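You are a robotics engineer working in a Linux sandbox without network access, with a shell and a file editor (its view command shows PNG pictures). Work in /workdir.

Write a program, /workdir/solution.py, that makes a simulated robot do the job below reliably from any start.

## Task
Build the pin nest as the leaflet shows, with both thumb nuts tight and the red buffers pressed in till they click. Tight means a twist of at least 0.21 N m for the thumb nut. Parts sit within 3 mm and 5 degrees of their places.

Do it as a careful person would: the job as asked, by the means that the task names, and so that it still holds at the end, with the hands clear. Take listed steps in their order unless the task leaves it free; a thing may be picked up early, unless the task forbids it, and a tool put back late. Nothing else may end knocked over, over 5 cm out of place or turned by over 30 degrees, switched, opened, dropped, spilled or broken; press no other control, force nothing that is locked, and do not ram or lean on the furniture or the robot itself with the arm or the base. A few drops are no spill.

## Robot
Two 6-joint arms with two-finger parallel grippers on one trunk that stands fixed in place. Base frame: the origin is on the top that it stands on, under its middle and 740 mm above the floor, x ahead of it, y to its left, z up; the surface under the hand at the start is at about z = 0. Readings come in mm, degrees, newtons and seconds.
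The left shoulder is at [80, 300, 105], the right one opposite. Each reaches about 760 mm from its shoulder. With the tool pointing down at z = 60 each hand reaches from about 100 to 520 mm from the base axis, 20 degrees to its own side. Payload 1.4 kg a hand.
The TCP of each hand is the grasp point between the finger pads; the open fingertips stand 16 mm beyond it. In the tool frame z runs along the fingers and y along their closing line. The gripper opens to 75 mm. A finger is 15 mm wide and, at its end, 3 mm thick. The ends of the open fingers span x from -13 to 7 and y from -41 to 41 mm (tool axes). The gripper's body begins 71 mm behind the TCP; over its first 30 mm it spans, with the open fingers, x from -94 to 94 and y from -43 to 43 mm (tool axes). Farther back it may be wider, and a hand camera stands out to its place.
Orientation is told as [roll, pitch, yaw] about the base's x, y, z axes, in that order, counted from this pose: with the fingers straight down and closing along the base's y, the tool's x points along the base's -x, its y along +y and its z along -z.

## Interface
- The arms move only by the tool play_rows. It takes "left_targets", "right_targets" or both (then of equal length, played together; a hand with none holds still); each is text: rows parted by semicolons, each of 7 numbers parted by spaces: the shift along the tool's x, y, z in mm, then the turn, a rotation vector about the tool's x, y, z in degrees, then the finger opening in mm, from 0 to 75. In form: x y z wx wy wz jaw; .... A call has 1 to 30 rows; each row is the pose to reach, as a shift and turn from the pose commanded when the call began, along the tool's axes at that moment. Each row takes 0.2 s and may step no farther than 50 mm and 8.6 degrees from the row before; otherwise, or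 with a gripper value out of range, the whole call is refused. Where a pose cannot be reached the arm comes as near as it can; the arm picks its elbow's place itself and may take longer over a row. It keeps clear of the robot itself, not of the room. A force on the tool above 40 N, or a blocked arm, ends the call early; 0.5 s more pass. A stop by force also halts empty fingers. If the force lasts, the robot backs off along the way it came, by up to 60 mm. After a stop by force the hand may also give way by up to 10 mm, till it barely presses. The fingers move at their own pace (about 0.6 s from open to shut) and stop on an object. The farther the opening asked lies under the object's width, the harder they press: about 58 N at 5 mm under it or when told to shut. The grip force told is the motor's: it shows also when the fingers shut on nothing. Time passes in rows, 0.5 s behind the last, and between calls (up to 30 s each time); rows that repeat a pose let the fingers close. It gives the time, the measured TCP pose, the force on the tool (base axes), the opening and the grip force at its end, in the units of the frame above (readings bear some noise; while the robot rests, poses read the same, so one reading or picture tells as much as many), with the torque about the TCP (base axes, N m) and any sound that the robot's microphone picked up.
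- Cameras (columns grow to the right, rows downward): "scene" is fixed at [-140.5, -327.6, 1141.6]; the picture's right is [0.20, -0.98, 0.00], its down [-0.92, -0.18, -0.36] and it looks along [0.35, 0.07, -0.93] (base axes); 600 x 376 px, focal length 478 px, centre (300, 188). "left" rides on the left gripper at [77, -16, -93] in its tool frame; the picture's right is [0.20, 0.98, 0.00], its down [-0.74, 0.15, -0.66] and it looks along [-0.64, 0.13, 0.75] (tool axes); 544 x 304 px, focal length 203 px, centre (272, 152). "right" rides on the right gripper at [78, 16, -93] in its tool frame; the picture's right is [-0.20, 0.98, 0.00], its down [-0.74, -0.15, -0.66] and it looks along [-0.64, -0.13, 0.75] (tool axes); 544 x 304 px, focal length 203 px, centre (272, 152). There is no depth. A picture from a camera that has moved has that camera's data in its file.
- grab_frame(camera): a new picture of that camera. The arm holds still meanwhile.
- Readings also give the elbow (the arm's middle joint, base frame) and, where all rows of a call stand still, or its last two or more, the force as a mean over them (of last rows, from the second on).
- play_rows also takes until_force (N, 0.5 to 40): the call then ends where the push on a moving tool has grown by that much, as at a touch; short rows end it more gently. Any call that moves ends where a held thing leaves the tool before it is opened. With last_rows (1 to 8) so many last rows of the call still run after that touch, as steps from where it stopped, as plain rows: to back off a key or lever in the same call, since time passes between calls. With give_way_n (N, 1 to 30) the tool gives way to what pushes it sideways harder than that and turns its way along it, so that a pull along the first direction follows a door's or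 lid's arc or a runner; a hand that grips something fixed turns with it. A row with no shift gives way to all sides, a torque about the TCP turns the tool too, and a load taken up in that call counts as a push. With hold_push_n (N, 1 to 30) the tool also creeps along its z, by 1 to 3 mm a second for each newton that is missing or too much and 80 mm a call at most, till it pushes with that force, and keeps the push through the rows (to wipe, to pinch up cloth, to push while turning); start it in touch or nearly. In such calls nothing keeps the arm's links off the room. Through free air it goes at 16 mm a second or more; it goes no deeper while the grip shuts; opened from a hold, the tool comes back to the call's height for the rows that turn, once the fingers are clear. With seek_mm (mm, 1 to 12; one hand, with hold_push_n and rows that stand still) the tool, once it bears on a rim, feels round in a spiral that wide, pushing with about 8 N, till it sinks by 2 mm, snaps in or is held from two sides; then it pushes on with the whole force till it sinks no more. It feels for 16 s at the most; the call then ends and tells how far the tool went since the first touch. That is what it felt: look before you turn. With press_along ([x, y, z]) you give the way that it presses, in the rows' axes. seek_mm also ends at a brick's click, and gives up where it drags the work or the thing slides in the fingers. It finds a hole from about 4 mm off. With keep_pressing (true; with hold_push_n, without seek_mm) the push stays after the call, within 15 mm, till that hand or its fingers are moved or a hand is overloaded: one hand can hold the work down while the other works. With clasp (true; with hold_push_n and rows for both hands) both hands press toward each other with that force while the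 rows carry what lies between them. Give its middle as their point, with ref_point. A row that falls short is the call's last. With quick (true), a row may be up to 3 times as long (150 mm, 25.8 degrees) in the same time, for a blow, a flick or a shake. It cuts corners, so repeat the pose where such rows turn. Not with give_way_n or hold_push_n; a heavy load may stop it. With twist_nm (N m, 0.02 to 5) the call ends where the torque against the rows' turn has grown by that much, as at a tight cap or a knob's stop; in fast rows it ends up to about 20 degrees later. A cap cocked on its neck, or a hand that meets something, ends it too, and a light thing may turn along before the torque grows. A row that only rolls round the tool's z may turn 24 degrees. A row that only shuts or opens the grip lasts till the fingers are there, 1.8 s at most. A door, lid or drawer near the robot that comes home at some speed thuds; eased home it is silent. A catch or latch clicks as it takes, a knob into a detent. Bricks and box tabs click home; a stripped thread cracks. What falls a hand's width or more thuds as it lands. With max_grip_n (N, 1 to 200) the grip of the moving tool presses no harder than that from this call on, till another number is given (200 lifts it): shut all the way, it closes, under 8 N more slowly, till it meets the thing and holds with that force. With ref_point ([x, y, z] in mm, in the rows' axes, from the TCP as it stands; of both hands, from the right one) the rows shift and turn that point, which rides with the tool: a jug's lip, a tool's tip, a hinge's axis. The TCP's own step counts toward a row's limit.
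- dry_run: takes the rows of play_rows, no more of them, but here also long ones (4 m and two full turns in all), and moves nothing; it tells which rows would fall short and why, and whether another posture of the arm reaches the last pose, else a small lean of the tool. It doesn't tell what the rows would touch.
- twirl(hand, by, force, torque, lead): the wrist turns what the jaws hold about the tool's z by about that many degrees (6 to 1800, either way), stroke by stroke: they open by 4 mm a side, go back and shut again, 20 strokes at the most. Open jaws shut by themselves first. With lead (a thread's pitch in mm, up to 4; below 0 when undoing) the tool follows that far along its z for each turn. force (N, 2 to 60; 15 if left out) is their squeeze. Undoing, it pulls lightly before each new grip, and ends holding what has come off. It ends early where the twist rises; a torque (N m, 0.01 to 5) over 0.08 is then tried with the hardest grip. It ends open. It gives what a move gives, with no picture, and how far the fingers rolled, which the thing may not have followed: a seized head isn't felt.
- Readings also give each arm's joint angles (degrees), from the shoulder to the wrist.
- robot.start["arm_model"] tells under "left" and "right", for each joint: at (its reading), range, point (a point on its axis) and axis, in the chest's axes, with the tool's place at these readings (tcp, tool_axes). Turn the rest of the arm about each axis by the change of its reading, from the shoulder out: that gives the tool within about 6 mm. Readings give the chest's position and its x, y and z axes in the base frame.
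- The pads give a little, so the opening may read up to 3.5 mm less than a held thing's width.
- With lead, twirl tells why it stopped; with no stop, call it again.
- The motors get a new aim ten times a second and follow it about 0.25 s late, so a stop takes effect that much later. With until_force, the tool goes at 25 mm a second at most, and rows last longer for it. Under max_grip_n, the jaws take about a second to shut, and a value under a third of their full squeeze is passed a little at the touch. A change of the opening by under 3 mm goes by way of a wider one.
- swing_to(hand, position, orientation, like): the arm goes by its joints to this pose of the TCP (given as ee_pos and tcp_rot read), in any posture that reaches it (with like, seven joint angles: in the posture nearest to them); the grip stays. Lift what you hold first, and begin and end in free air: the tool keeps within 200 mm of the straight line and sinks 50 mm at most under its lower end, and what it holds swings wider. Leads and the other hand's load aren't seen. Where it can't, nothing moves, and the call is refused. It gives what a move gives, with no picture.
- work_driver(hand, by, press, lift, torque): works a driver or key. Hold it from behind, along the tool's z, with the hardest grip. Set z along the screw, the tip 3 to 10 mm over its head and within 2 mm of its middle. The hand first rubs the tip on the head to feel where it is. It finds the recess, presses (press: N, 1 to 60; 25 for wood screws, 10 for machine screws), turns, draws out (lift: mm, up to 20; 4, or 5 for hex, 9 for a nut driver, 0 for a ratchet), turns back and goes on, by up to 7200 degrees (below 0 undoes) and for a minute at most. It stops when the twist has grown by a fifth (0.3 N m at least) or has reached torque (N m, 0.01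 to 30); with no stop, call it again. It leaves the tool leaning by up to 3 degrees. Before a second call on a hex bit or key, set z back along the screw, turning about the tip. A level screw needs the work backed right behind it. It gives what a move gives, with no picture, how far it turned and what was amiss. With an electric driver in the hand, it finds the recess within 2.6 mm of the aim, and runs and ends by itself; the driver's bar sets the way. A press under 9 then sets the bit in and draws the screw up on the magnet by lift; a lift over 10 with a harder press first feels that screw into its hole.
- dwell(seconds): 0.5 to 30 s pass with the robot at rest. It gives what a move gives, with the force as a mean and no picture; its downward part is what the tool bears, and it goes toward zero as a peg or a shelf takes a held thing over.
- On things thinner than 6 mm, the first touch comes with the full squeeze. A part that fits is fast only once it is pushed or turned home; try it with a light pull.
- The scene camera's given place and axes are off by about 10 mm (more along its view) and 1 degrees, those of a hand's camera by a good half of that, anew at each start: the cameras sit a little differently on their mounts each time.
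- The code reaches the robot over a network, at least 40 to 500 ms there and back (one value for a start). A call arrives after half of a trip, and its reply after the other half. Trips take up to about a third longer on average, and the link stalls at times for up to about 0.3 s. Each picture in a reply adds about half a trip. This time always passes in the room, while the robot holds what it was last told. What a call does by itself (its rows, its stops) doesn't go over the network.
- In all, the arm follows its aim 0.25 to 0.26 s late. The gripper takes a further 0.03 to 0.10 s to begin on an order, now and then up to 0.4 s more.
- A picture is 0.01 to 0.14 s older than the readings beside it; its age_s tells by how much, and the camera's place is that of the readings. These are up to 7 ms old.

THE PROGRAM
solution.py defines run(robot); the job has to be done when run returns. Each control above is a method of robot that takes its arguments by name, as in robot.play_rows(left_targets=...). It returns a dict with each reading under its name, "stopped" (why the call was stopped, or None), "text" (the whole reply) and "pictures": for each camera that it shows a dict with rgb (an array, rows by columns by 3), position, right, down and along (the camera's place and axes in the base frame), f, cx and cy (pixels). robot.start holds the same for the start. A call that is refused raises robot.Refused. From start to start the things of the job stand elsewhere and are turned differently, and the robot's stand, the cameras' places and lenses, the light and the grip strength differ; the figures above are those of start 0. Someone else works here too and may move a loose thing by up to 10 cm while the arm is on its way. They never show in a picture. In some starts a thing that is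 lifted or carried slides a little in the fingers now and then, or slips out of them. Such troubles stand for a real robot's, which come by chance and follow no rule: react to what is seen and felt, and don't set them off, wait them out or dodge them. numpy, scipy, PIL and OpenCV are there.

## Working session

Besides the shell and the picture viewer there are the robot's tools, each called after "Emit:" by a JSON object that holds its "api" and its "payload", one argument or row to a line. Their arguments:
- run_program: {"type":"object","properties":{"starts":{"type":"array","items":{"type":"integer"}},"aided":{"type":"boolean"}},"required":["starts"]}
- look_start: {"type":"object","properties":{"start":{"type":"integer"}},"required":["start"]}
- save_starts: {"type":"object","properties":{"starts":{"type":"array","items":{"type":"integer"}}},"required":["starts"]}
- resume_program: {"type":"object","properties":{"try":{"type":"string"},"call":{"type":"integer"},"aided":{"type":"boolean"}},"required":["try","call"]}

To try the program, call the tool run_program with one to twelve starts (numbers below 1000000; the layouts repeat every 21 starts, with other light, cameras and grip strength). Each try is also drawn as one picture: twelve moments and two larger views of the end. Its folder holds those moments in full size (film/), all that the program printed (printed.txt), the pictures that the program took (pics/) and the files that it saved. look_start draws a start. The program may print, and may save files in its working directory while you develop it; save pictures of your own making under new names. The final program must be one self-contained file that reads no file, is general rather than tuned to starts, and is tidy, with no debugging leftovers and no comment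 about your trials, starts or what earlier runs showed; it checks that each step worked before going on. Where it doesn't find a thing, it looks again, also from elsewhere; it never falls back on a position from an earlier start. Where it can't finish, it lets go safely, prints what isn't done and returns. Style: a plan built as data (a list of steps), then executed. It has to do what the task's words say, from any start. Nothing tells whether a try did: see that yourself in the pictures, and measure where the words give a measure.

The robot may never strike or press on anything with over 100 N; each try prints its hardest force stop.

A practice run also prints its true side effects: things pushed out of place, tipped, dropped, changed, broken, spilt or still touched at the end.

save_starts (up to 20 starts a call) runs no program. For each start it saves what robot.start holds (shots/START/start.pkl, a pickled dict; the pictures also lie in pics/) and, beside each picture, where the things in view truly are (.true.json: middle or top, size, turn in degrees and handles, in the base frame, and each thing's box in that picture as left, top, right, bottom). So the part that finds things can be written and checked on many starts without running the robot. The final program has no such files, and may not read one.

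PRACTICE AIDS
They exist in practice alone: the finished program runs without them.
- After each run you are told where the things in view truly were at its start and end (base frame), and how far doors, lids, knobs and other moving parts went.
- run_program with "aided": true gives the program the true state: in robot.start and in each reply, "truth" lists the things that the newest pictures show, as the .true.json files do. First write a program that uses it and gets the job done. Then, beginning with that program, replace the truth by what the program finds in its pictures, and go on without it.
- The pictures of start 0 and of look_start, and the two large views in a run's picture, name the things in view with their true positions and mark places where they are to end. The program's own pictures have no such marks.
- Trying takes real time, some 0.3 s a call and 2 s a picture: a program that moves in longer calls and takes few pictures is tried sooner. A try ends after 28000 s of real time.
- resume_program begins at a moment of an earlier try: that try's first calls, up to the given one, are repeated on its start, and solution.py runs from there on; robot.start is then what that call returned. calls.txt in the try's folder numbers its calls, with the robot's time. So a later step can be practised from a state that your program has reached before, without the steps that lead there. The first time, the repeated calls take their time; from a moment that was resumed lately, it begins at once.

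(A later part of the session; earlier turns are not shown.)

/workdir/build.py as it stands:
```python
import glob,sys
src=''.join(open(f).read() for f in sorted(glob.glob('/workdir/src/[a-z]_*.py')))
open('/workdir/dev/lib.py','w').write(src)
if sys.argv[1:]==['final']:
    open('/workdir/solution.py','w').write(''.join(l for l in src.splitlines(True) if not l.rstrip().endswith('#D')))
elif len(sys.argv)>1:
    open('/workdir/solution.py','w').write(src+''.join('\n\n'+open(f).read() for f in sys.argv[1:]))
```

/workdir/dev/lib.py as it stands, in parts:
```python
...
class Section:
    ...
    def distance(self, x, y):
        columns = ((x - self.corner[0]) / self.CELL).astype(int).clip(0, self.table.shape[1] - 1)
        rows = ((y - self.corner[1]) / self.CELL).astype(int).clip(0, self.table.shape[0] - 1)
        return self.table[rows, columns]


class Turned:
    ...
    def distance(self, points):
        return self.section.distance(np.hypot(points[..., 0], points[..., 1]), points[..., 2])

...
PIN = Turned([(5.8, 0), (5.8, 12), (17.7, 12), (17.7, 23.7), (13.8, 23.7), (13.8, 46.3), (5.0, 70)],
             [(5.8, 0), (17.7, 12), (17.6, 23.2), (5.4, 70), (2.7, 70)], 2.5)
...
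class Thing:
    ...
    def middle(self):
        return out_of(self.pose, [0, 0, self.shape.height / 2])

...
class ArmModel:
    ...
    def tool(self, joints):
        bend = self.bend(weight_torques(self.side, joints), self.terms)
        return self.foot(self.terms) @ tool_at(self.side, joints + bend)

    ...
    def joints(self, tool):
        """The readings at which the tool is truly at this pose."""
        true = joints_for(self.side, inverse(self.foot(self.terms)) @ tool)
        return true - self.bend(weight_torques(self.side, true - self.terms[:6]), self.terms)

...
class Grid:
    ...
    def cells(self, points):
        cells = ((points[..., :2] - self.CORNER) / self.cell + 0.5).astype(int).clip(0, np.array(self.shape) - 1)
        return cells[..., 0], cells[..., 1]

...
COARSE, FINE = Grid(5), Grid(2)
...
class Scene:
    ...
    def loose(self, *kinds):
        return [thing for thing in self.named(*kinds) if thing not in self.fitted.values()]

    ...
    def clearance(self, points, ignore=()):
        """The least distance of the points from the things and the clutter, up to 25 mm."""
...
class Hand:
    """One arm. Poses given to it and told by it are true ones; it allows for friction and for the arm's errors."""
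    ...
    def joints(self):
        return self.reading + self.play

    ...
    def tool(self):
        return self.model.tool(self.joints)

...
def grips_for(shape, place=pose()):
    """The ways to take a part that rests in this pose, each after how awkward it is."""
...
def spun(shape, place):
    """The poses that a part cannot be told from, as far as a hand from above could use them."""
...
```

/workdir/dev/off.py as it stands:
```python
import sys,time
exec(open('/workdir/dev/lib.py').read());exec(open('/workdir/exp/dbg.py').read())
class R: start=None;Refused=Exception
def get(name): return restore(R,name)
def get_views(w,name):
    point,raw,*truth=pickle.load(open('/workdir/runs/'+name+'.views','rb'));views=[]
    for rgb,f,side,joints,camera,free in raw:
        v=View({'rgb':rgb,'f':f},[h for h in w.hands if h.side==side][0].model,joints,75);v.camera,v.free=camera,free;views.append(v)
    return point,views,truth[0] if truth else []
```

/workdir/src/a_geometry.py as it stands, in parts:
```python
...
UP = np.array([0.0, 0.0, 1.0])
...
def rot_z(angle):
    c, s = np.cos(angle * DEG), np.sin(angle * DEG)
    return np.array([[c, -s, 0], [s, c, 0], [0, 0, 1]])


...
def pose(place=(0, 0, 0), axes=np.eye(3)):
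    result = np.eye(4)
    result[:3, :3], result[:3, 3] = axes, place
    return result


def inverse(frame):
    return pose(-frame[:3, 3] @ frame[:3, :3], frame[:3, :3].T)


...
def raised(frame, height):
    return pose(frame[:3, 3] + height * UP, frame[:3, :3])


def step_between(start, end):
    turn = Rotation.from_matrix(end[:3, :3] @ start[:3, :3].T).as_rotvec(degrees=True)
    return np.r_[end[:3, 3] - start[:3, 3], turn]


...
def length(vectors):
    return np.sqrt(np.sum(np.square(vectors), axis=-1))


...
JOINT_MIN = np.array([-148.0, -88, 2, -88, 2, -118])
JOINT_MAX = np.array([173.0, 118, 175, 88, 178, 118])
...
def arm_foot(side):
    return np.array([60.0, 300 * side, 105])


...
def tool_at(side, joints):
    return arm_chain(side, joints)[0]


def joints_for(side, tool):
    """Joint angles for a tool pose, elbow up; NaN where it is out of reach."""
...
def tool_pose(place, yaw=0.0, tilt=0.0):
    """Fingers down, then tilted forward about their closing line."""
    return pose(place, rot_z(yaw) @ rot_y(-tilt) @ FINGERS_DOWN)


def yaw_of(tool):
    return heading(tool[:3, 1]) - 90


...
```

```bash
cd /workdir; cat > dev/sum.sh <<'EOF'
#!/bin/bash
for r in "$@"; do echo "#### $r"; grep -v -E "^   (trim|settle|#|off by|width|grip|foot from|landed|lowered|nut height|stroke|twist|check|eased)|^$" /workdir/runs/$r/printed.txt | sed -E 's/([0-9]\.[0-9])[0-9]{3,}(e-[0-9]+)?/\1/g' | cut -c1-150; done
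EOF
chmod +x dev/sum.sh; dev/sum.sh 030_start16 030_start25
```

```text
#### 030_start16
base [311. -54.   9.] 0; keeper [ 397. -316.   20.] 0; holder [303. 207.   9.] 0; stud [ 310. -148.   33.] 0; stud [311.  42.  33.] 0; plate rest [ 39
== brass pin in the middle hole  t 82.5 call 52 real 162
   chose 15.0 right [103.46  22.36  36.39] lean 0.2 tilt 5.1
== steel pin 1 in its hole  t 142.5 call 72 real 247
   chose 17.4 right [167.54  17.33  36.22] lean 0.0 tilt 10.0
== steel pin 2 in its hole  t 175.3 call 94 real 311
   chose 27.2 left [443.11  86.76  35.02] lean 0.0 tilt 19.9
== steel pin 3 in its hole  t 215.8 call 120 real 386
   chose 24.4 left [429.21 250.03  34.89] lean 0.0 tilt 20.0
steel pin 3 in its hole: the steel pin is not where it was
== steel pin 3 in its hole upset t 221.8 call 122 real 397
   searched [425.8  252.73 101.81] 3 missing {}
   truth steel pin [471.0, 291.0, 16.0] tilt 99 ours (array([476., 285.,  13.]), 99)
   truth steel pin [440.0, 191.0, 16.0] tilt 99 ours (array([443., 186.,  16.]), 98)
== steel pin 3 in its hole  t 236.3 call 133 real 417
   chose 27.5 left [304.49 325.87  35.7 ] lean 0.0 tilt 20.0
== steel pin 4 in its hole  t 275.6 call 157 real 484
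   chose 34.2 left [129.   207.87  36.21] lean 0.1 tilt 19.9
steel pin 4 in its hole: the steel pin is not in the fingers as it was
== steel pin 4 in its hole upset t 295.0 call 171 real 508
   relay 0 38.4 [174.94  23.98  52.63]
steel pin 4 in its hole: the steel pin is not where it was
== steel pin 4 in its hole upset t 315.4 call 182 real 543
   searched [165.35  26.45 117.61] 3 missing {'buffer': 1}
   swept; missing {}
   truth steel pin [126.0, -2.0, 16.0] tilt 99 ours (array([126.,  -5.,  15.]), 99)
   truth steel pin [471.0, 291.0, 16.0] tilt 99 ours (array([476., 285.,  13.]), 99)
   truth steel pin [440.0, 191.0, 16.0] tilt 99 ours (array([443., 186.,  16.]), 98)
== steel pin 4 in its hole  t 378.8 call 219 real 615
   chose 108.6 right [126.42  -4.94  14.93] lean 98.6 tilt 122.6
steel pin 4 in its hole: the right hand finds no clear way
== steel pin 4 in its hole upset t 396.8 call 229 real 636
   relay 99 79.0 [ 241.65 -524.58   18.92]
steel pin 4 in its hole: the right hand finds no clear way
== steel pin 4 in its hole upset t 429.9 call 242 real 670
steel pin 4 in its hole: the right hand finds no clear way
== steel pin 4 in its hole upset t 434.4 call 247 real 674
   searched [112.7   -8.6  112.74] 2 missing {}
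   truth steel pin [234.0, -525.0, 16.0] tilt 99 ours (array([ 233., -530.,   18.]), 100)
   truth steel pin [471.0, 291.0, 16.0] tilt 99 ours (array([476., 285.,  13.]), 99)
   truth steel pin [440.0, 191.0, 16.0] tilt 99 ours (array([443., 186.,  16.]), 98)
== steel pin 4 in its hole  t 443.9 call 255 real 683
   chose 73.4 right [ 232.59 -529.55   17.67] lean 100.1 tilt 100.1
   swung to 81.9 lean 99.9 [ 2.46  0.43 47.48]
   swung to 48.4 lean 66.4 [ 2.44  0.23 46.25]
   swung to 39.1 lean 57.2 [ 2.13  0.33 46.28]
== steel pin 5 in its hole  t 510.6 call 295 real 750
   chose 178.0 left [442.87 186.39  15.58] lean 98.3 tilt 110.3
   swung to 105.2 lean 124.6 [ 0.36 -0.15 41.75]
   swung to 96.4 lean 114.8 [-1.36 -0.44 40.94]
   swung to 89.1 lean 107.5 [-2.78 -0.46 40.91]
   relay 99 77.0 [162.27   1.87  24.42]
   chose 69.4 right [150.71   3.66  15.64] lean 100.1 tilt 100.1
   swung to 71.5 lean 89.7 [ 2.68  0.28 46.3 ]
   swung to 54.3 lean 72.4 [ 2.03  0.27 45.82]
   swung to 43.9 lean 62.3 [ 1.76  0.21 45.71]
== steel pin 6 in its hole  t 640.7 call 375 real 872
steel pin 6 in its hole: no steel pin is in sight and in reach
== steel pin 6 in its hole upset t 640.7 call 375 real 872
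   searched [271.2  -78.67 103.41] 3 missing {}
   truth steel pin [471.0, 291.0, 16.0] tilt 99 ours (array([476., 285.,  13.]), 99)
== steel pin 6 in its hole  t 655.8 call 386 real 884
steel pin 6 in its hole: no steel pin is in sight and in reach
== steel pin 6 in its hole upset t 655.8 call 386 real 884
   searched [270.79 -80.97 112.71] 3 missing {}
   truth steel pin [471.0, 291.0, 16.0] tilt 99 ours (array([476., 285.,  13.]), 99)
== steel pin 6 in its hole  t 671.4 call 397 real 896
steel pin 6 in its hole: no steel pin is in sight and in reach
== steel pin 6 in its hole upset t 671.4 call 397 real 896
   searched [268.77 -83.27 113.26] 3 missing {}
   truth steel pin [471.0, 291.0, 16.0] tilt 99 ours (array([476., 285.,  13.]), 99)
== steel pin 6 in its hole  t 687.1 call 408 real 910
steel pin 6 in its hole: no steel pin is in sight and in reach
== steel pin 6 in its hole upset t 687.1 call 408 real 910
   searched [268.14 -85.04 113.3 ] 3 missing {}
   truth steel pin [471.0, 291.0, 16.0] tilt 99 ours (array([476., 285.,  13.]), 99)
== steel pin 6 in its hole  t 702.8 call 419 real 925
steel pin 6 in its hole: no steel pin is in sight and in reach
== steel pin 6 in its hole upset t 702.8 call 419 real 925
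   searched [267.76 -86.58 114.02] 3 missing {}
   truth steel pin [471.0, 291.0, 16.0] tilt 99 ours (array([476., 285.,  13.]), 99)
== steel pin 6 in its hole  t 718.3 call 430 real 939
steel pin 6 in its hole: no steel pin is in sight and in reach
== steel pin 6 in its hole upset t 718.3 call 430 real 940
   searched [267.31 -88.15 113.15] 3 missing {}
   truth steel pin [471.0, 291.0, 16.0] tilt 99 ours (array([476., 285.,  13.]), 99)
== steel pin 6 in its hole  t 733.9 call 441 real 954
steel pin 6 in its hole: no steel pin is in sight and in reach
== steel pin 6 in its hole upset t 733.9 call 441 real 954
   searched [268.12 -89.86 113.76] 3 missing {}
   truth steel pin [471.0, 291.0, 16.0] tilt 99 ours (array([476., 285.,  13.]), 99)
== steel pin 6 in its hole  t 749.5 call 452 real 971
steel pin 6 in its hole: no steel pin is in sight and in reach
== steel pin 6 in its hole upset t 749.5 call 452 real 971
   searched [267.54 -91.91 113.52] 3 missing {}
   truth steel pin [471.0, 291.0, 16.0] tilt 99 ours (array([476., 285.,  13.]), 99)
== steel pin 6 in its hole  t 765.1 call 463 real 985
steel pin 6 in its hole: no steel pin is in sight and in reach
LEFT ['steel pin 6 in its hole', 'sleeve 1 on its stud', 'sleeve 2 on its stud', 'keeper over the pins', 'thumb nut 1 on its stud', 'thumb nut 1 tight
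#### 030_start25
base [ 309. -100.    9.] 0; keeper [ 374. -353.   20.] 0; holder [282. 161.   9.] 0; stud [ 309. -195.   33.] 0; stud [309.  -5.  33.] 0; plate rest [
== brass pin in the middle hole  t 92.9 call 52 real 176
   chose 22.4 left [451.13  85.35  35.15] lean 0.1 tilt 20.0
== steel pin 1 in its hole  t 164.1 call 78 real 276
   chose 16.8 right [ 173.63 -115.07   36.68] lean 0.3 tilt -3.5
== steel pin 2 in its hole  t 204.2 call 99 real 351
   chose 18.6 right [122.72 -35.18  36.89] lean 0.1 tilt 9.9
== steel pin 3 in its hole  t 245.6 call 123 real 425
   chose 25.3 right [104.76 121.57  36.7 ] lean 0.1 tilt 10.0
== steel pin 4 in its hole  t 286.3 call 144 real 487
   chose 28.8 right [425.54 -75.22  35.08] lean 0.2 tilt 10.0
steel pin 4 in its hole: stopped in row 8 (right hand): the held thing left the tool; the commanded pose is now the measured one
== steel pin 4 in its hole upset t 307.4 call 156 real 515
   searched [391.73 -92.44 141.42] 3 missing {}
   truth steel pin [427.0, -16.0, 16.0] tilt 99 ours (array([426., -15.,  16.]), 99)
   truth steel pin [423.0, 226.0, 16.0] tilt 99 ours (array([421., 227.,  15.]), 99)
== steel pin 4 in its hole  t 324.5 call 167 real 536
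   chose 32.7 right [145.15 205.76  35.82] lean 0.1 tilt 20.0
== steel pin 5 in its hole  t 370.6 call 193 real 600
   chose 85.5 right [426.07 -15.08  15.78] lean 99.1 tilt -99.1
steel pin 5 in its hole: stopped in row 8 (right hand): the held thing left the tool; the commanded pose is now the measured one
== steel pin 5 in its hole upset t 389.3 call 204 real 619
   searched [433.58 -98.95  77.6 ] 3 missing {}
   truth steel pin [454.0, 11.0, 16.0] tilt 99 ours (array([455.,  13.,  15.]), 98)
   truth steel pin [423.0, 226.0, 16.0] tilt 99 ours (array([421., 227.,  15.]), 99)
== steel pin 5 in its hole  t 408.3 call 215 real 637
   chose 174.6 left [421.11 226.92  15.23] lean 98.8 tilt 98.8
   swung to 40.2 lean 57.8 [ 0.78 -0.26 48.02]
   swung to 39.2 lean 57.1 [ 0.92 -0.2  47.96]
   swung to 34.4 lean 52.2 [ 0.98 -0.21 47.68]
== steel pin 6 in its hole  t 485.8 call 258 real 712
steel pin 6 in its hole: no steel pin is in sight and in reach
== steel pin 6 in its hole upset t 485.8 call 258 real 712
   searched [ 271.9  -117.56  103.31] 3 missing {}
   truth steel pin [454.0, 11.0, 16.0] tilt 99 ours (array([455.,  13.,  15.]), 98)
== steel pin 6 in its hole  t 502.7 call 269 real 727
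steel pin 6 in its hole: no steel pin is in sight and in reach
== steel pin 6 in its hole upset t 502.7 call 269 real 727
   searched [259.4  -93.32 119.48] 3 missing {}
   truth steel pin [454.0, 11.0, 16.0] tilt 99 ours (array([455.,  13.,  15.]), 98)
== steel pin 6 in its hole  t 520.7 call 280 real 742
steel pin 6 in its hole: no steel pin is in sight and in reach
== steel pin 6 in its hole upset t 520.7 call 280 real 742
   searched [247.12 -69.49 119.77] 3 missing {}
   truth steel pin [454.0, 11.0, 16.0] tilt 99 ours (array([455.,  13.,  15.]), 98)
== steel pin 6 in its hole  t 538.6 call 291 real 755
steel pin 6 in its hole: no steel pin is in sight and in reach
== steel pin 6 in its hole upset t 538.6 call 291 real 755
   searched [234.34 -43.45 118.57] 3 missing {}
   truth steel pin [454.0, 11.0, 16.0] tilt 99 ours (array([455.,  13.,  15.]), 98)
== steel pin 6 in its hole  t 556.5 call 302 real 768
steel pin 6 in its hole: no steel pin is in sight and in reach
== steel pin 6 in its hole upset t 556.5 call 302 real 768
   searched [234.19 -45.07 113.5 ] 3 missing {}
   truth steel pin [454.0, 11.0, 16.0] tilt 99 ours (array([455.,  13.,  15.]), 98)
== steel pin 6 in its hole  t 574.5 call 313 real 780
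steel pin 6 in its hole: no steel pin is in sight and in reach
== steel pin 6 in its hole upset t 574.5 call 313 real 781
   searched [232.07 -44.2  114.12] 3 missing {}
   truth steel pin [454.0, 11.0, 16.0] tilt 99 ours (array([455.,  13.,  15.]), 98)
== steel pin 6 in its hole  t 592.4 call 324 real 795
steel pin 6 in its hole: no steel pin is in sight and in reach
== steel pin 6 in its hole upset t 592.4 call 324 real 795
   searched [231.64 -46.53 113.55] 3 missing {}
   truth steel pin [454.0, 11.0, 16.0] tilt 99 ours (array([455.,  13.,  15.]), 98)
== steel pin 6 in its hole  t 610.3 call 335 real 808
steel pin 6 in its hole: no steel pin is in sight and in reach
== steel pin 6 in its hole upset t 610.3 call 335 real 808
   searched [232.24 -48.49 113.35] 3 missing {}
   truth steel pin [454.0, 11.0, 16.0] tilt 99 ours (array([455.,  13.,  15.]), 98)
== steel pin 6 in its hole  t 628.3 call 346 real 821
steel pin 6 in its hole: no steel pin is in sight and in reach
LEFT ['steel pin 6 in its hole', 'sleeve 1 on its stud', 'sleeve 2 on its stud', 'keeper over the pins', 'thumb nut 1 on its stud', 'thumb nut 1 tight
```

```bash
cd /workdir; ls runs/030_start16/*.pkl runs/030_start25/*.pkl | xargs -n1 basename | tr '\n' ' '; grep -n -A12 "steel pin 3 in its hole  t 215" runs/030_start16/printed.txt | cut -c1-150;  grep -n -A22 "steel pin 4 in its hole  t 275" runs/030_start16/printed.txt | cut -c1-150; ls runs/030_start16/pics | sed -n 45,60p
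```

```text
c0072.pkl c0094.pkl c0120.pkl c0133.pkl c0157.pkl c0219.pkl c0255.pkl c0295.pkl c0375.pkl c0386.pkl c0397.pkl c0408.pkl c0419.pkl c0430.pkl c0441.pkl c0452.pkl c0463.pkl d0133_search.pkl d0193_search.pkl d0219_sweep.pkl d0255_search.pkl d0386_search.pkl d0397_search.pkl d0408_search.pkl d0419_search.pkl d0430_search.pkl d0441_search.pkl d0452_search.pkl d0463_search.pkl s0.pkl x0122.pkl x0171.pkl x0182.pkl x0229.pkl x0242.pkl x0247.pkl x0375.pkl x0386.pkl x0397.pkl x0408.pkl x0419.pkl x0430.pkl x0441.pkl x0452.pkl x0463.pkl c0078.pkl c0099.pkl c0123.pkl c0144.pkl c0167.pkl c0193.pkl c0215.pkl c0258.pkl c0269.pkl c0280.pkl c0291.pkl c0302.pkl c0313.pkl c0324.pkl c0335.pkl c0346.pkl d0167_search.pkl d0215_search.pkl d0269_search.pkl d0280_search.pkl d0291_search.pkl d0302_search.pkl d0313_search.pkl d0324_search.pkl d0335_search.pkl d0346_search.pkl s0.pkl x0156.pkl x0204.pkl x0258.pkl x0269.pkl x0280.pkl x0291.pkl x0302.pkl x0313.pkl x0324.pkl x0335.pkl x0346.pkl 96:== steel pin 3 in its hole  t 215.8 call 120 real 386
97-   chose 24.475277479978228 left [429.21 250.03  34.89] lean 0.03924866937680121 tilt 20.0
98-   #34 part score 0.12 seen 1.00 moved [ 1.93 -0.2   0.16 -0.01  0.   -0.  ]
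99-steel pin 3 in its hole: the steel pin is not where it was
100-
101-== steel pin 3 in its hole upset t 221.8 call 122 real 397
102-   check steel pin [429.21 250.03  34.89] 3 0.00 [ 0.13 -0.17  0.03]
103-   check steel pin [442.87 186.39  15.58] 3 0.71 [ 1.24 -1.01 -2.07]
104-   searched [425.8  252.73 101.81] 3 missing {}
105-   truth steel pin [471.0, 291.0, 16.0] tilt 99 ours (array([476., 285.,  13.]), 99)
106-   truth steel pin [440.0, 191.0, 16.0] tilt 99 ours (array([443., 186.,  16.]), 98)
107-
108-== steel pin 3 in its hole  t 236.3 call 133 real 417
139:== steel pin 4 in its hole  t 275.6 call 157 real 484
140-   chose 34.27666822947057 left [129.   207.87  36.21] lean 0.15348832881189728 tilt 19.999999999999996
141-   #46 part score 0.72 seen 1.00 moved [-1.43  0.69  0.25  0.35 -0.03  0.  ]
142-   settle [  0.9   -1.43 -11.54] [-0.29  0.48  2.47 -2.85 -0.15  0.52]
143-   settle [  0.9   -1.43 -11.54] [-0.29  0.48  2.47 -2.85 -0.15  0.52]
144-   settle [  0.84  -1.35 -11.47] [-0.29  0.48  2.45 -2.8  -0.15  0.52]
145-   #47 part score 0.57 seen 1.00 moved [ 1.13  0.28 -0.82  0.13  0.01  0.01]
146-   trim [-2.74  0.04] [-1.52  0.67 -1.18  0.53]
147-   trim [-0.69  0.38] [-1.91  0.52 -1.18  0.53]
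148-   off by [-0.66 -0.98  5.37]
149-   width 26.8 53.8
150-   #48 held score 0.36 seen 0.74 moved [-0.86  0.88  0.11  0.88  0.56  0.07]
151-steel pin 4 in its hole: the steel pin is not in the fingers as it was
152-
153-== steel pin 4 in its hole upset t 295.0 call 171 real 508
154-   relay 0 38.460120849621326 [174.94  23.98  52.63]
155-   #49 held score 0.40 seen 0.63 moved [-0.86 -7.16  5.89 -7.6   4.47 -2.24]
156-   #50 held score 0.40 seen 0.63 moved [-0.81 -7.52  5.42 -7.12  4.3  -2.16]
157-   settle [ 5.33  3.59 -7.54] [-1.66  0.62  0.95 -1.09 -0.94 -0.47]
158-   settle [ 4.85  4.19 -7.6 ] [-1.6   0.61  0.96 -1.09 -0.74  0.63]
159-   settle [ 4.43  2.25 -4.04] [-1.14  0.52  0.32 -0.45 -0.43 -0.37]
160-   #51 part score 0.15 seen 1.00 moved [-0.48  6.47 -0.54  0.05  0.03 -0.  ]
161-steel pin 4 in its hole: the steel pin is not where it was
053_right.json
053_right.png
055_right.json
055_right.png
058_right.json
058_right.png
060_right.json
060_right.png
062_right.json
062_right.png
067_right.json
067_right.png
069_right.json
069_right.png
074_right.json
074_right.png
```

View /workdir/runs/030_start16/film.png

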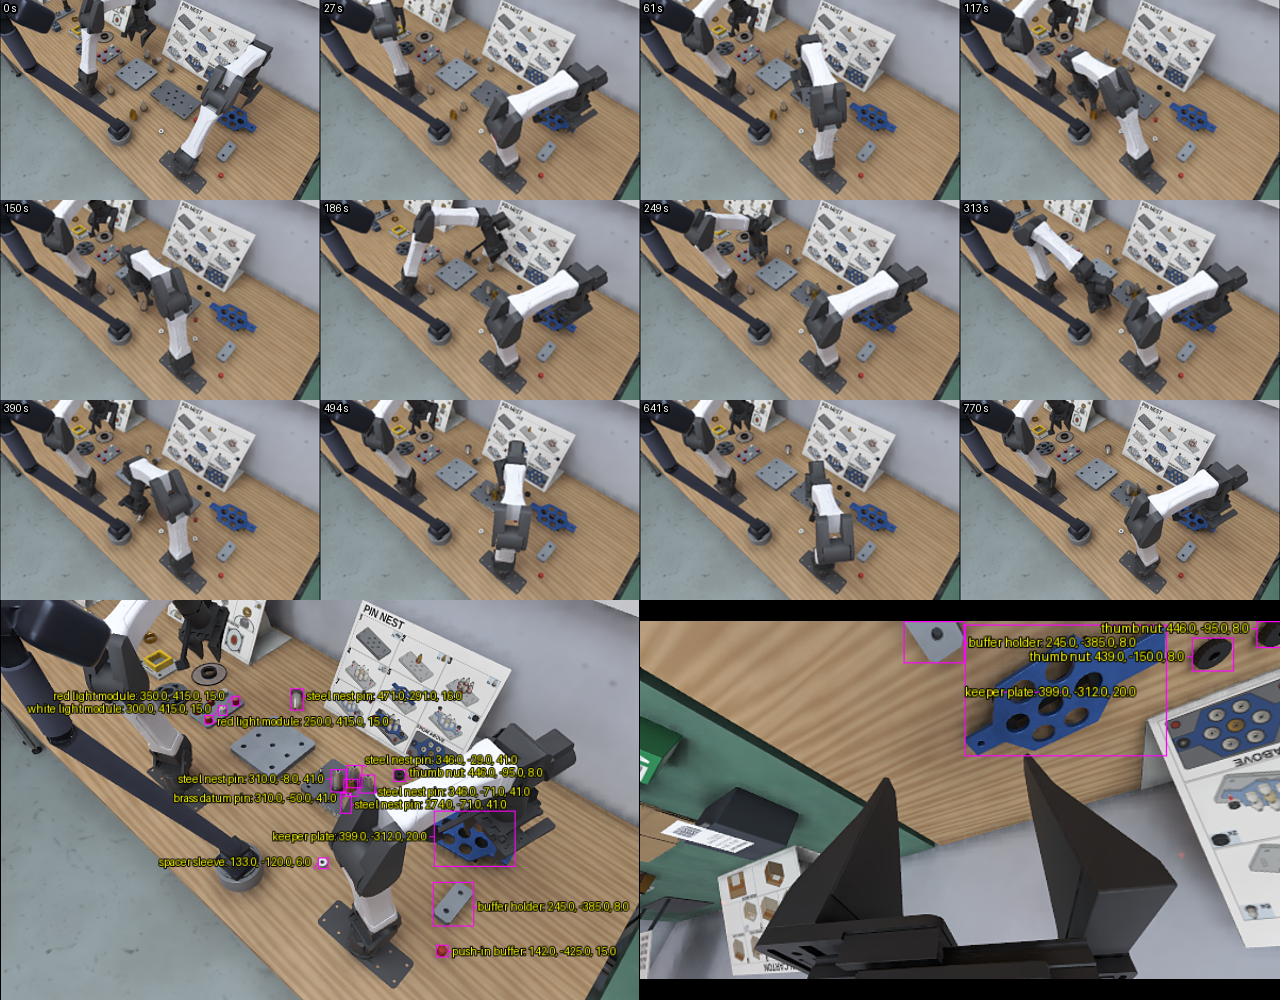

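```bash
cd /workdir; cat > dev/t2.py <<'EOF'
exec(open('/workdir/dev/off.py').read())
from collections import Counter
def why(hand,scene,tool,jaw,rise,ignore):
    if tool[2, 2] > -0.5 or length(tool[:3, 3] - arm_foot(hand.side)) > 680: return 'far'
    path = [hand.model.joints(raised(tool, height)) for height in (0, rise)]
    if min(map(joint_room, path))<3: return 'nan' if np.isnan(path).any() else 'limit%d'%np.argmin(np.min(np.minimum(path-JOINT_MIN,JOINT_MAX-path),0))
    points = hand.points(path[0], jaw)
    if points[:, 2].min() < 1: return 'table'
    pts=np.vstack([points + height * UP for height in np.arange(0, rise + 1, 12)])
    if scene.clearance(pts, ignore)<1:
        h=scene.clutter[FINE.cells(pts)]
        return 'clutter' if np.min(np.where(h>0,pts[:,2]-h,25))<1 else 'thing'
    return 'ok'
ims=[]
for name in ('030_start16/x0375.pkl','030_start25/x0258.pkl'):
    w=get(name);sc=w.scene;t=sc.loose('steel pin')[0];print(t.middle,t.pose[:3,2])
    for h in w.hands:
        print(h.name,Counter(why(h,sc,p@inverse(g),45,58,[t]) for _,g in grips_for(PIN,t.pose) for p in spun(PIN,t.pose)))
    im=cv2.applyColorMap(np.uint8(sc.clutter.clip(0,255)),cv2.COLORMAP_JET);im[sc.clutter==0]=255;im[~sc.surveyed]=128
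    for o in sc.things: im[o.distance(FINE.points+o.middle[2]*UP*(o.shape.height<100)+UP)<0]=(0,160,0) if o is not t else (0,0,255)
    ims.append(im[::-1,::-1])
cv2.imwrite('/workdir/v/a.png',np.vstack(ims))
w=get('030_start16/x0171.pkl');h=w.hand;print(h.name,h.reading,joints_for(h.side,h.command),h.tool,yaw_of(h.tool),tool_at(h.side,h.reading)[:3,3])
EOF
python3 dev/t2.py
cat > exp/e13.py <<'EOF'
def run(robot):
    h=Hand(robot,'left')
    def dry(tool):
        st=step_between(pose(),inverse(h.command)@tool)
        return robot.dry_run(left_targets=' '.join('%.2f'%v for v in (*st,45)))
    for r,yaw,tilt in ((110,-54,20),(130,-54,20),(90,-54,0),(110,-54,0),(130,-54,0),(110,-144,0),(90,-144,0),(250,-54,0)):
        t=tool_pose(arm_foot(1)*[1,1,0]+rot_z(-54)@[r,0,0]+43*UP,yaw,tilt)
        a=dry(t);print(r,yaw,tilt,joints_for(1,t).round(),a['text'],[k for k in a])
EOF
python3 build.py exp/dbg.py exp/e13.py
```

```text
[476.02 285.37  12.58] [-0.78 -0.61 -0.15]
left Counter({'far': 84, 'limit5': 33, 'table': 22, 'nan': 16, 'limit3': 13})
right Counter({'far': 168})
[454.58  12.77  15.46] [ 0.07  0.99 -0.14]
left Counter({'far': 84, 'nan': 39, 'table': 21, 'limit5': 17, 'clutter': 5, 'limit3': 2})
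right Counter({'far': 84, 'nan': 54, 'limit5': 20, 'table': 9, 'clutter': 1})
left [ 60.09 -21.98 139.79  67.21 105.95  34.85] [ 58.52 -18.75 141.97  63.92 104.18  35.73] [[ -0.9    0.37   0.24 129.18]
 [  0.41   0.9    0.16 200.46]
 [ -0.16   0.24  -0.96  51.92]
 [  0.     0.     0.     1.  ]] -22.12818335719186 [132.93 216.38  51.86]
```

View /workdir/v/a.png

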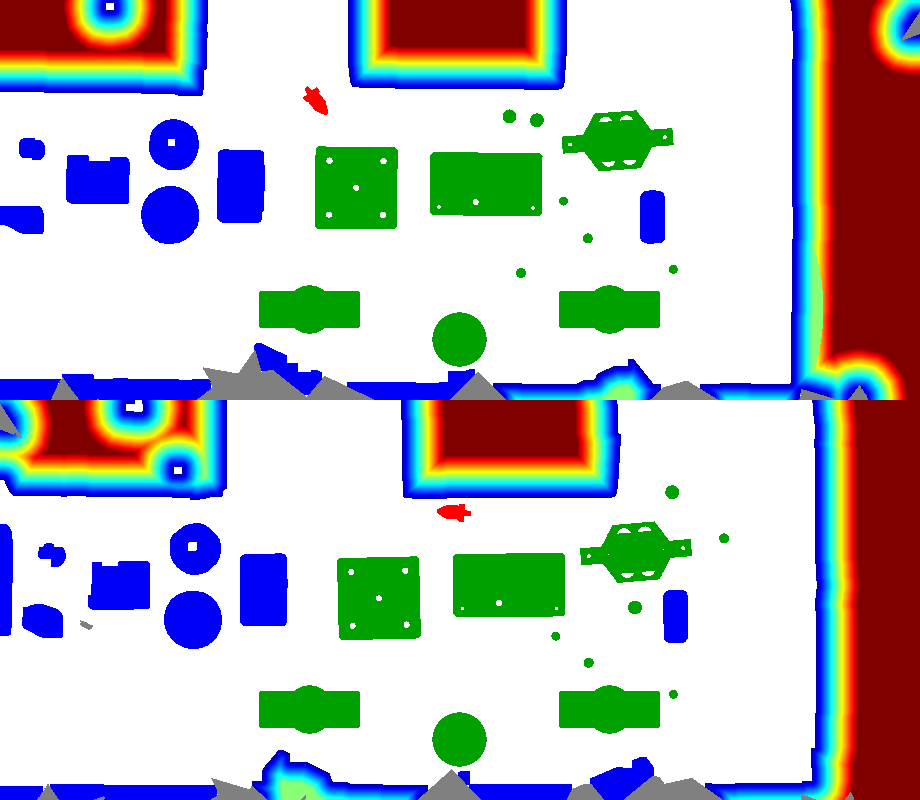

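Emit:
{"api": "run_program", "payload": {
  "starts": [16],
  "aided": true
}}

```text
start 16: the program ran to its end; ended at 0 s after 8 calls; force stops 0; side effects: none; picture: runs/031_start16/film.png
truly, at the start (base frame, mm): brass datum pin middle [102.0, 24.0, 35.0], turned 104.0 degrees; steel nest pin middle [441.0, 91.0, 35.0], turned -100.0 degrees; steel nest pin middle [126.0, 210.0, 35.0], turned -50.0 degrees; steel nest pin middle [166.0, 20.0, 35.0], turned -60.0 degrees; steel nest pin middle [426.0, 255.0, 35.0], turned 145.0 degrees; steel nest pin middle [300.0, 329.0, 35.0], turned -12.0 degrees; steel nest pin middle [440.0, 191.0, 16.0], turned 80.0 degrees; keeper plate middle [399.0, -312.0, 20.0], turned -85.0 degrees; spacer sleeve middle [133.0, -120.0, 6.0], turned 61.0 degrees; thumb nut middle [446.0, -95.0, 8.0], turned -89.0 degrees; push-in buffer middle [276.0, -200.0, 15.0], turned 177.0 degrees; thumb nut middle [439.0, -150.0, 8.0], turned 90.0 degrees; push-in buffer middle [142.0, -425.0, 15.0], turned 15.0 degrees; plate rest middle [399.0, -312.0, 8.0], turned -85.0 degrees; red light module middle [350.0, 415.0, 15.0], turned -90.0 degrees; pin holder middle [300.0, 210.0, 9.0], turned -90.0 degrees
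truly, at the end (base frame, mm): brass datum pin middle [102.0, 24.0, 35.0], turned 104.0 degrees; steel nest pin middle [441.0, 91.0, 35.0], turned -100.0 degrees; steel nest pin middle [126.0, 210.0, 35.0], turned -50.0 degrees; steel nest pin middle [166.0, 20.0, 35.0], turned -60.0 degrees; steel nest pin middle [426.0, 255.0, 35.0], turned 145.0 degrees; steel nest pin middle [300.0, 329.0, 35.0], turned -12.0 degrees; steel nest pin middle [440.0, 191.0, 16.0], turned 80.0 degrees; keeper plate middle [399.0, -312.0, 20.0], turned -85.0 degrees; spacer sleeve middle [133.0, -120.0, 6.0], turned 61.0 degrees; thumb nut middle [446.0, -95.0, 8.0], turned -89.0 degrees; push-in buffer middle [276.0, -200.0, 15.0], turned 177.0 degrees; thumb nut middle [439.0, -150.0, 8.0], turned 90.0 degrees; push-in buffer middle [142.0, -425.0, 15.0], turned 15.0 degrees; plate rest middle [399.0, -312.0, 8.0], turned -85.0 degrees; red light module middle [350.0, 415.0, 15.0], turned -90.0 degrees; pin holder middle [300.0, 210.0, 9.0], turned -90.0 degrees
110 -54 20 [ 54. -50. 152.  58.  90.  -0.] left hand would fall short: row 1 (row 1: the arm would meet the robot's body; short by 102.0 mm and 21.0 degrees; no clear posture reaches the last pose from here) ['stopped', 'text', 'left hand would fall short', 'truth', 'pictures']
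130 -54 20 [ 54. -44. 150.  54.  90.   0.] left hand would fall short: row 1 (row 1: the arm would meet the robot's body; short by 90.0 mm and 19.0 degrees; no clear posture reaches the last pose from here; it does with the tool turned by [29.0, -4.0, 7.0] degrees about the base axes) ['stopped', 'text', 'left hand would fall short', 'truth', 'pictures']
90 -54 0 [ 54. -30. 145.  65.  90.   0.] left hand would fall short: row 1 (row 1: the arm would meet the robot's body; short by 87.0 mm and 16.0 degrees; no clear posture reaches the last pose from here) ['stopped', 'text', 'left hand would fall short', 'truth', 'pictures']
110 -54 0 [ 54. -25. 143.  62.  90.   0.] left hand would fall short: row 1 (row 1: the arm would meet the robot's body; short by 75.0 mm and 14.0 degrees; no clear posture reaches the last pose from here; it does with the tool turned by [30.0, -5.0, 0.0] degrees about the base axes) ['stopped', 'text', 'left hand would fall short', 'truth', 'pictures']
130 -54 0 [ 54. -20. 140.  60.  90.   0.] left hand would fall short: row 1 (row 1: the arm would meet the robot's body; short by 58.0 mm and 11.0 degrees; no clear posture reaches the last pose from here; it does with the tool turned by [12.0, 9.0, 0.0] degrees about the base axes) ['stopped', 'text', 'left hand would fall short', 'truth', 'pictures']
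110 -144 0 [ 76. -35. 147.  67.  90. -68.] left hand would fall short: row 1 (row 1: the arm would meet the robot's body; short by 43.0 mm and 21.0 degrees; no clear posture reaches the last pose from here) ['stopped', 'text', 'left hand would fall short', 'truth', 'pictures']
90 -144 0 [ 80. -40. 149.  71.  90. -64.] left hand would fall short: row 1 (row 1: the arm would meet the robot's body; short by 64.0 mm and 30.0 degrees; no clear posture reaches the last pose from here) ['stopped', 'text', 'left hand would fall short', 'truth', 'pictures']
250 -54 0 [ 54.   8. 115.  57.  90.   0.] every row is in reach ['stopped', 'text', 'every row is in reach', 'truth', 'pictures']
```

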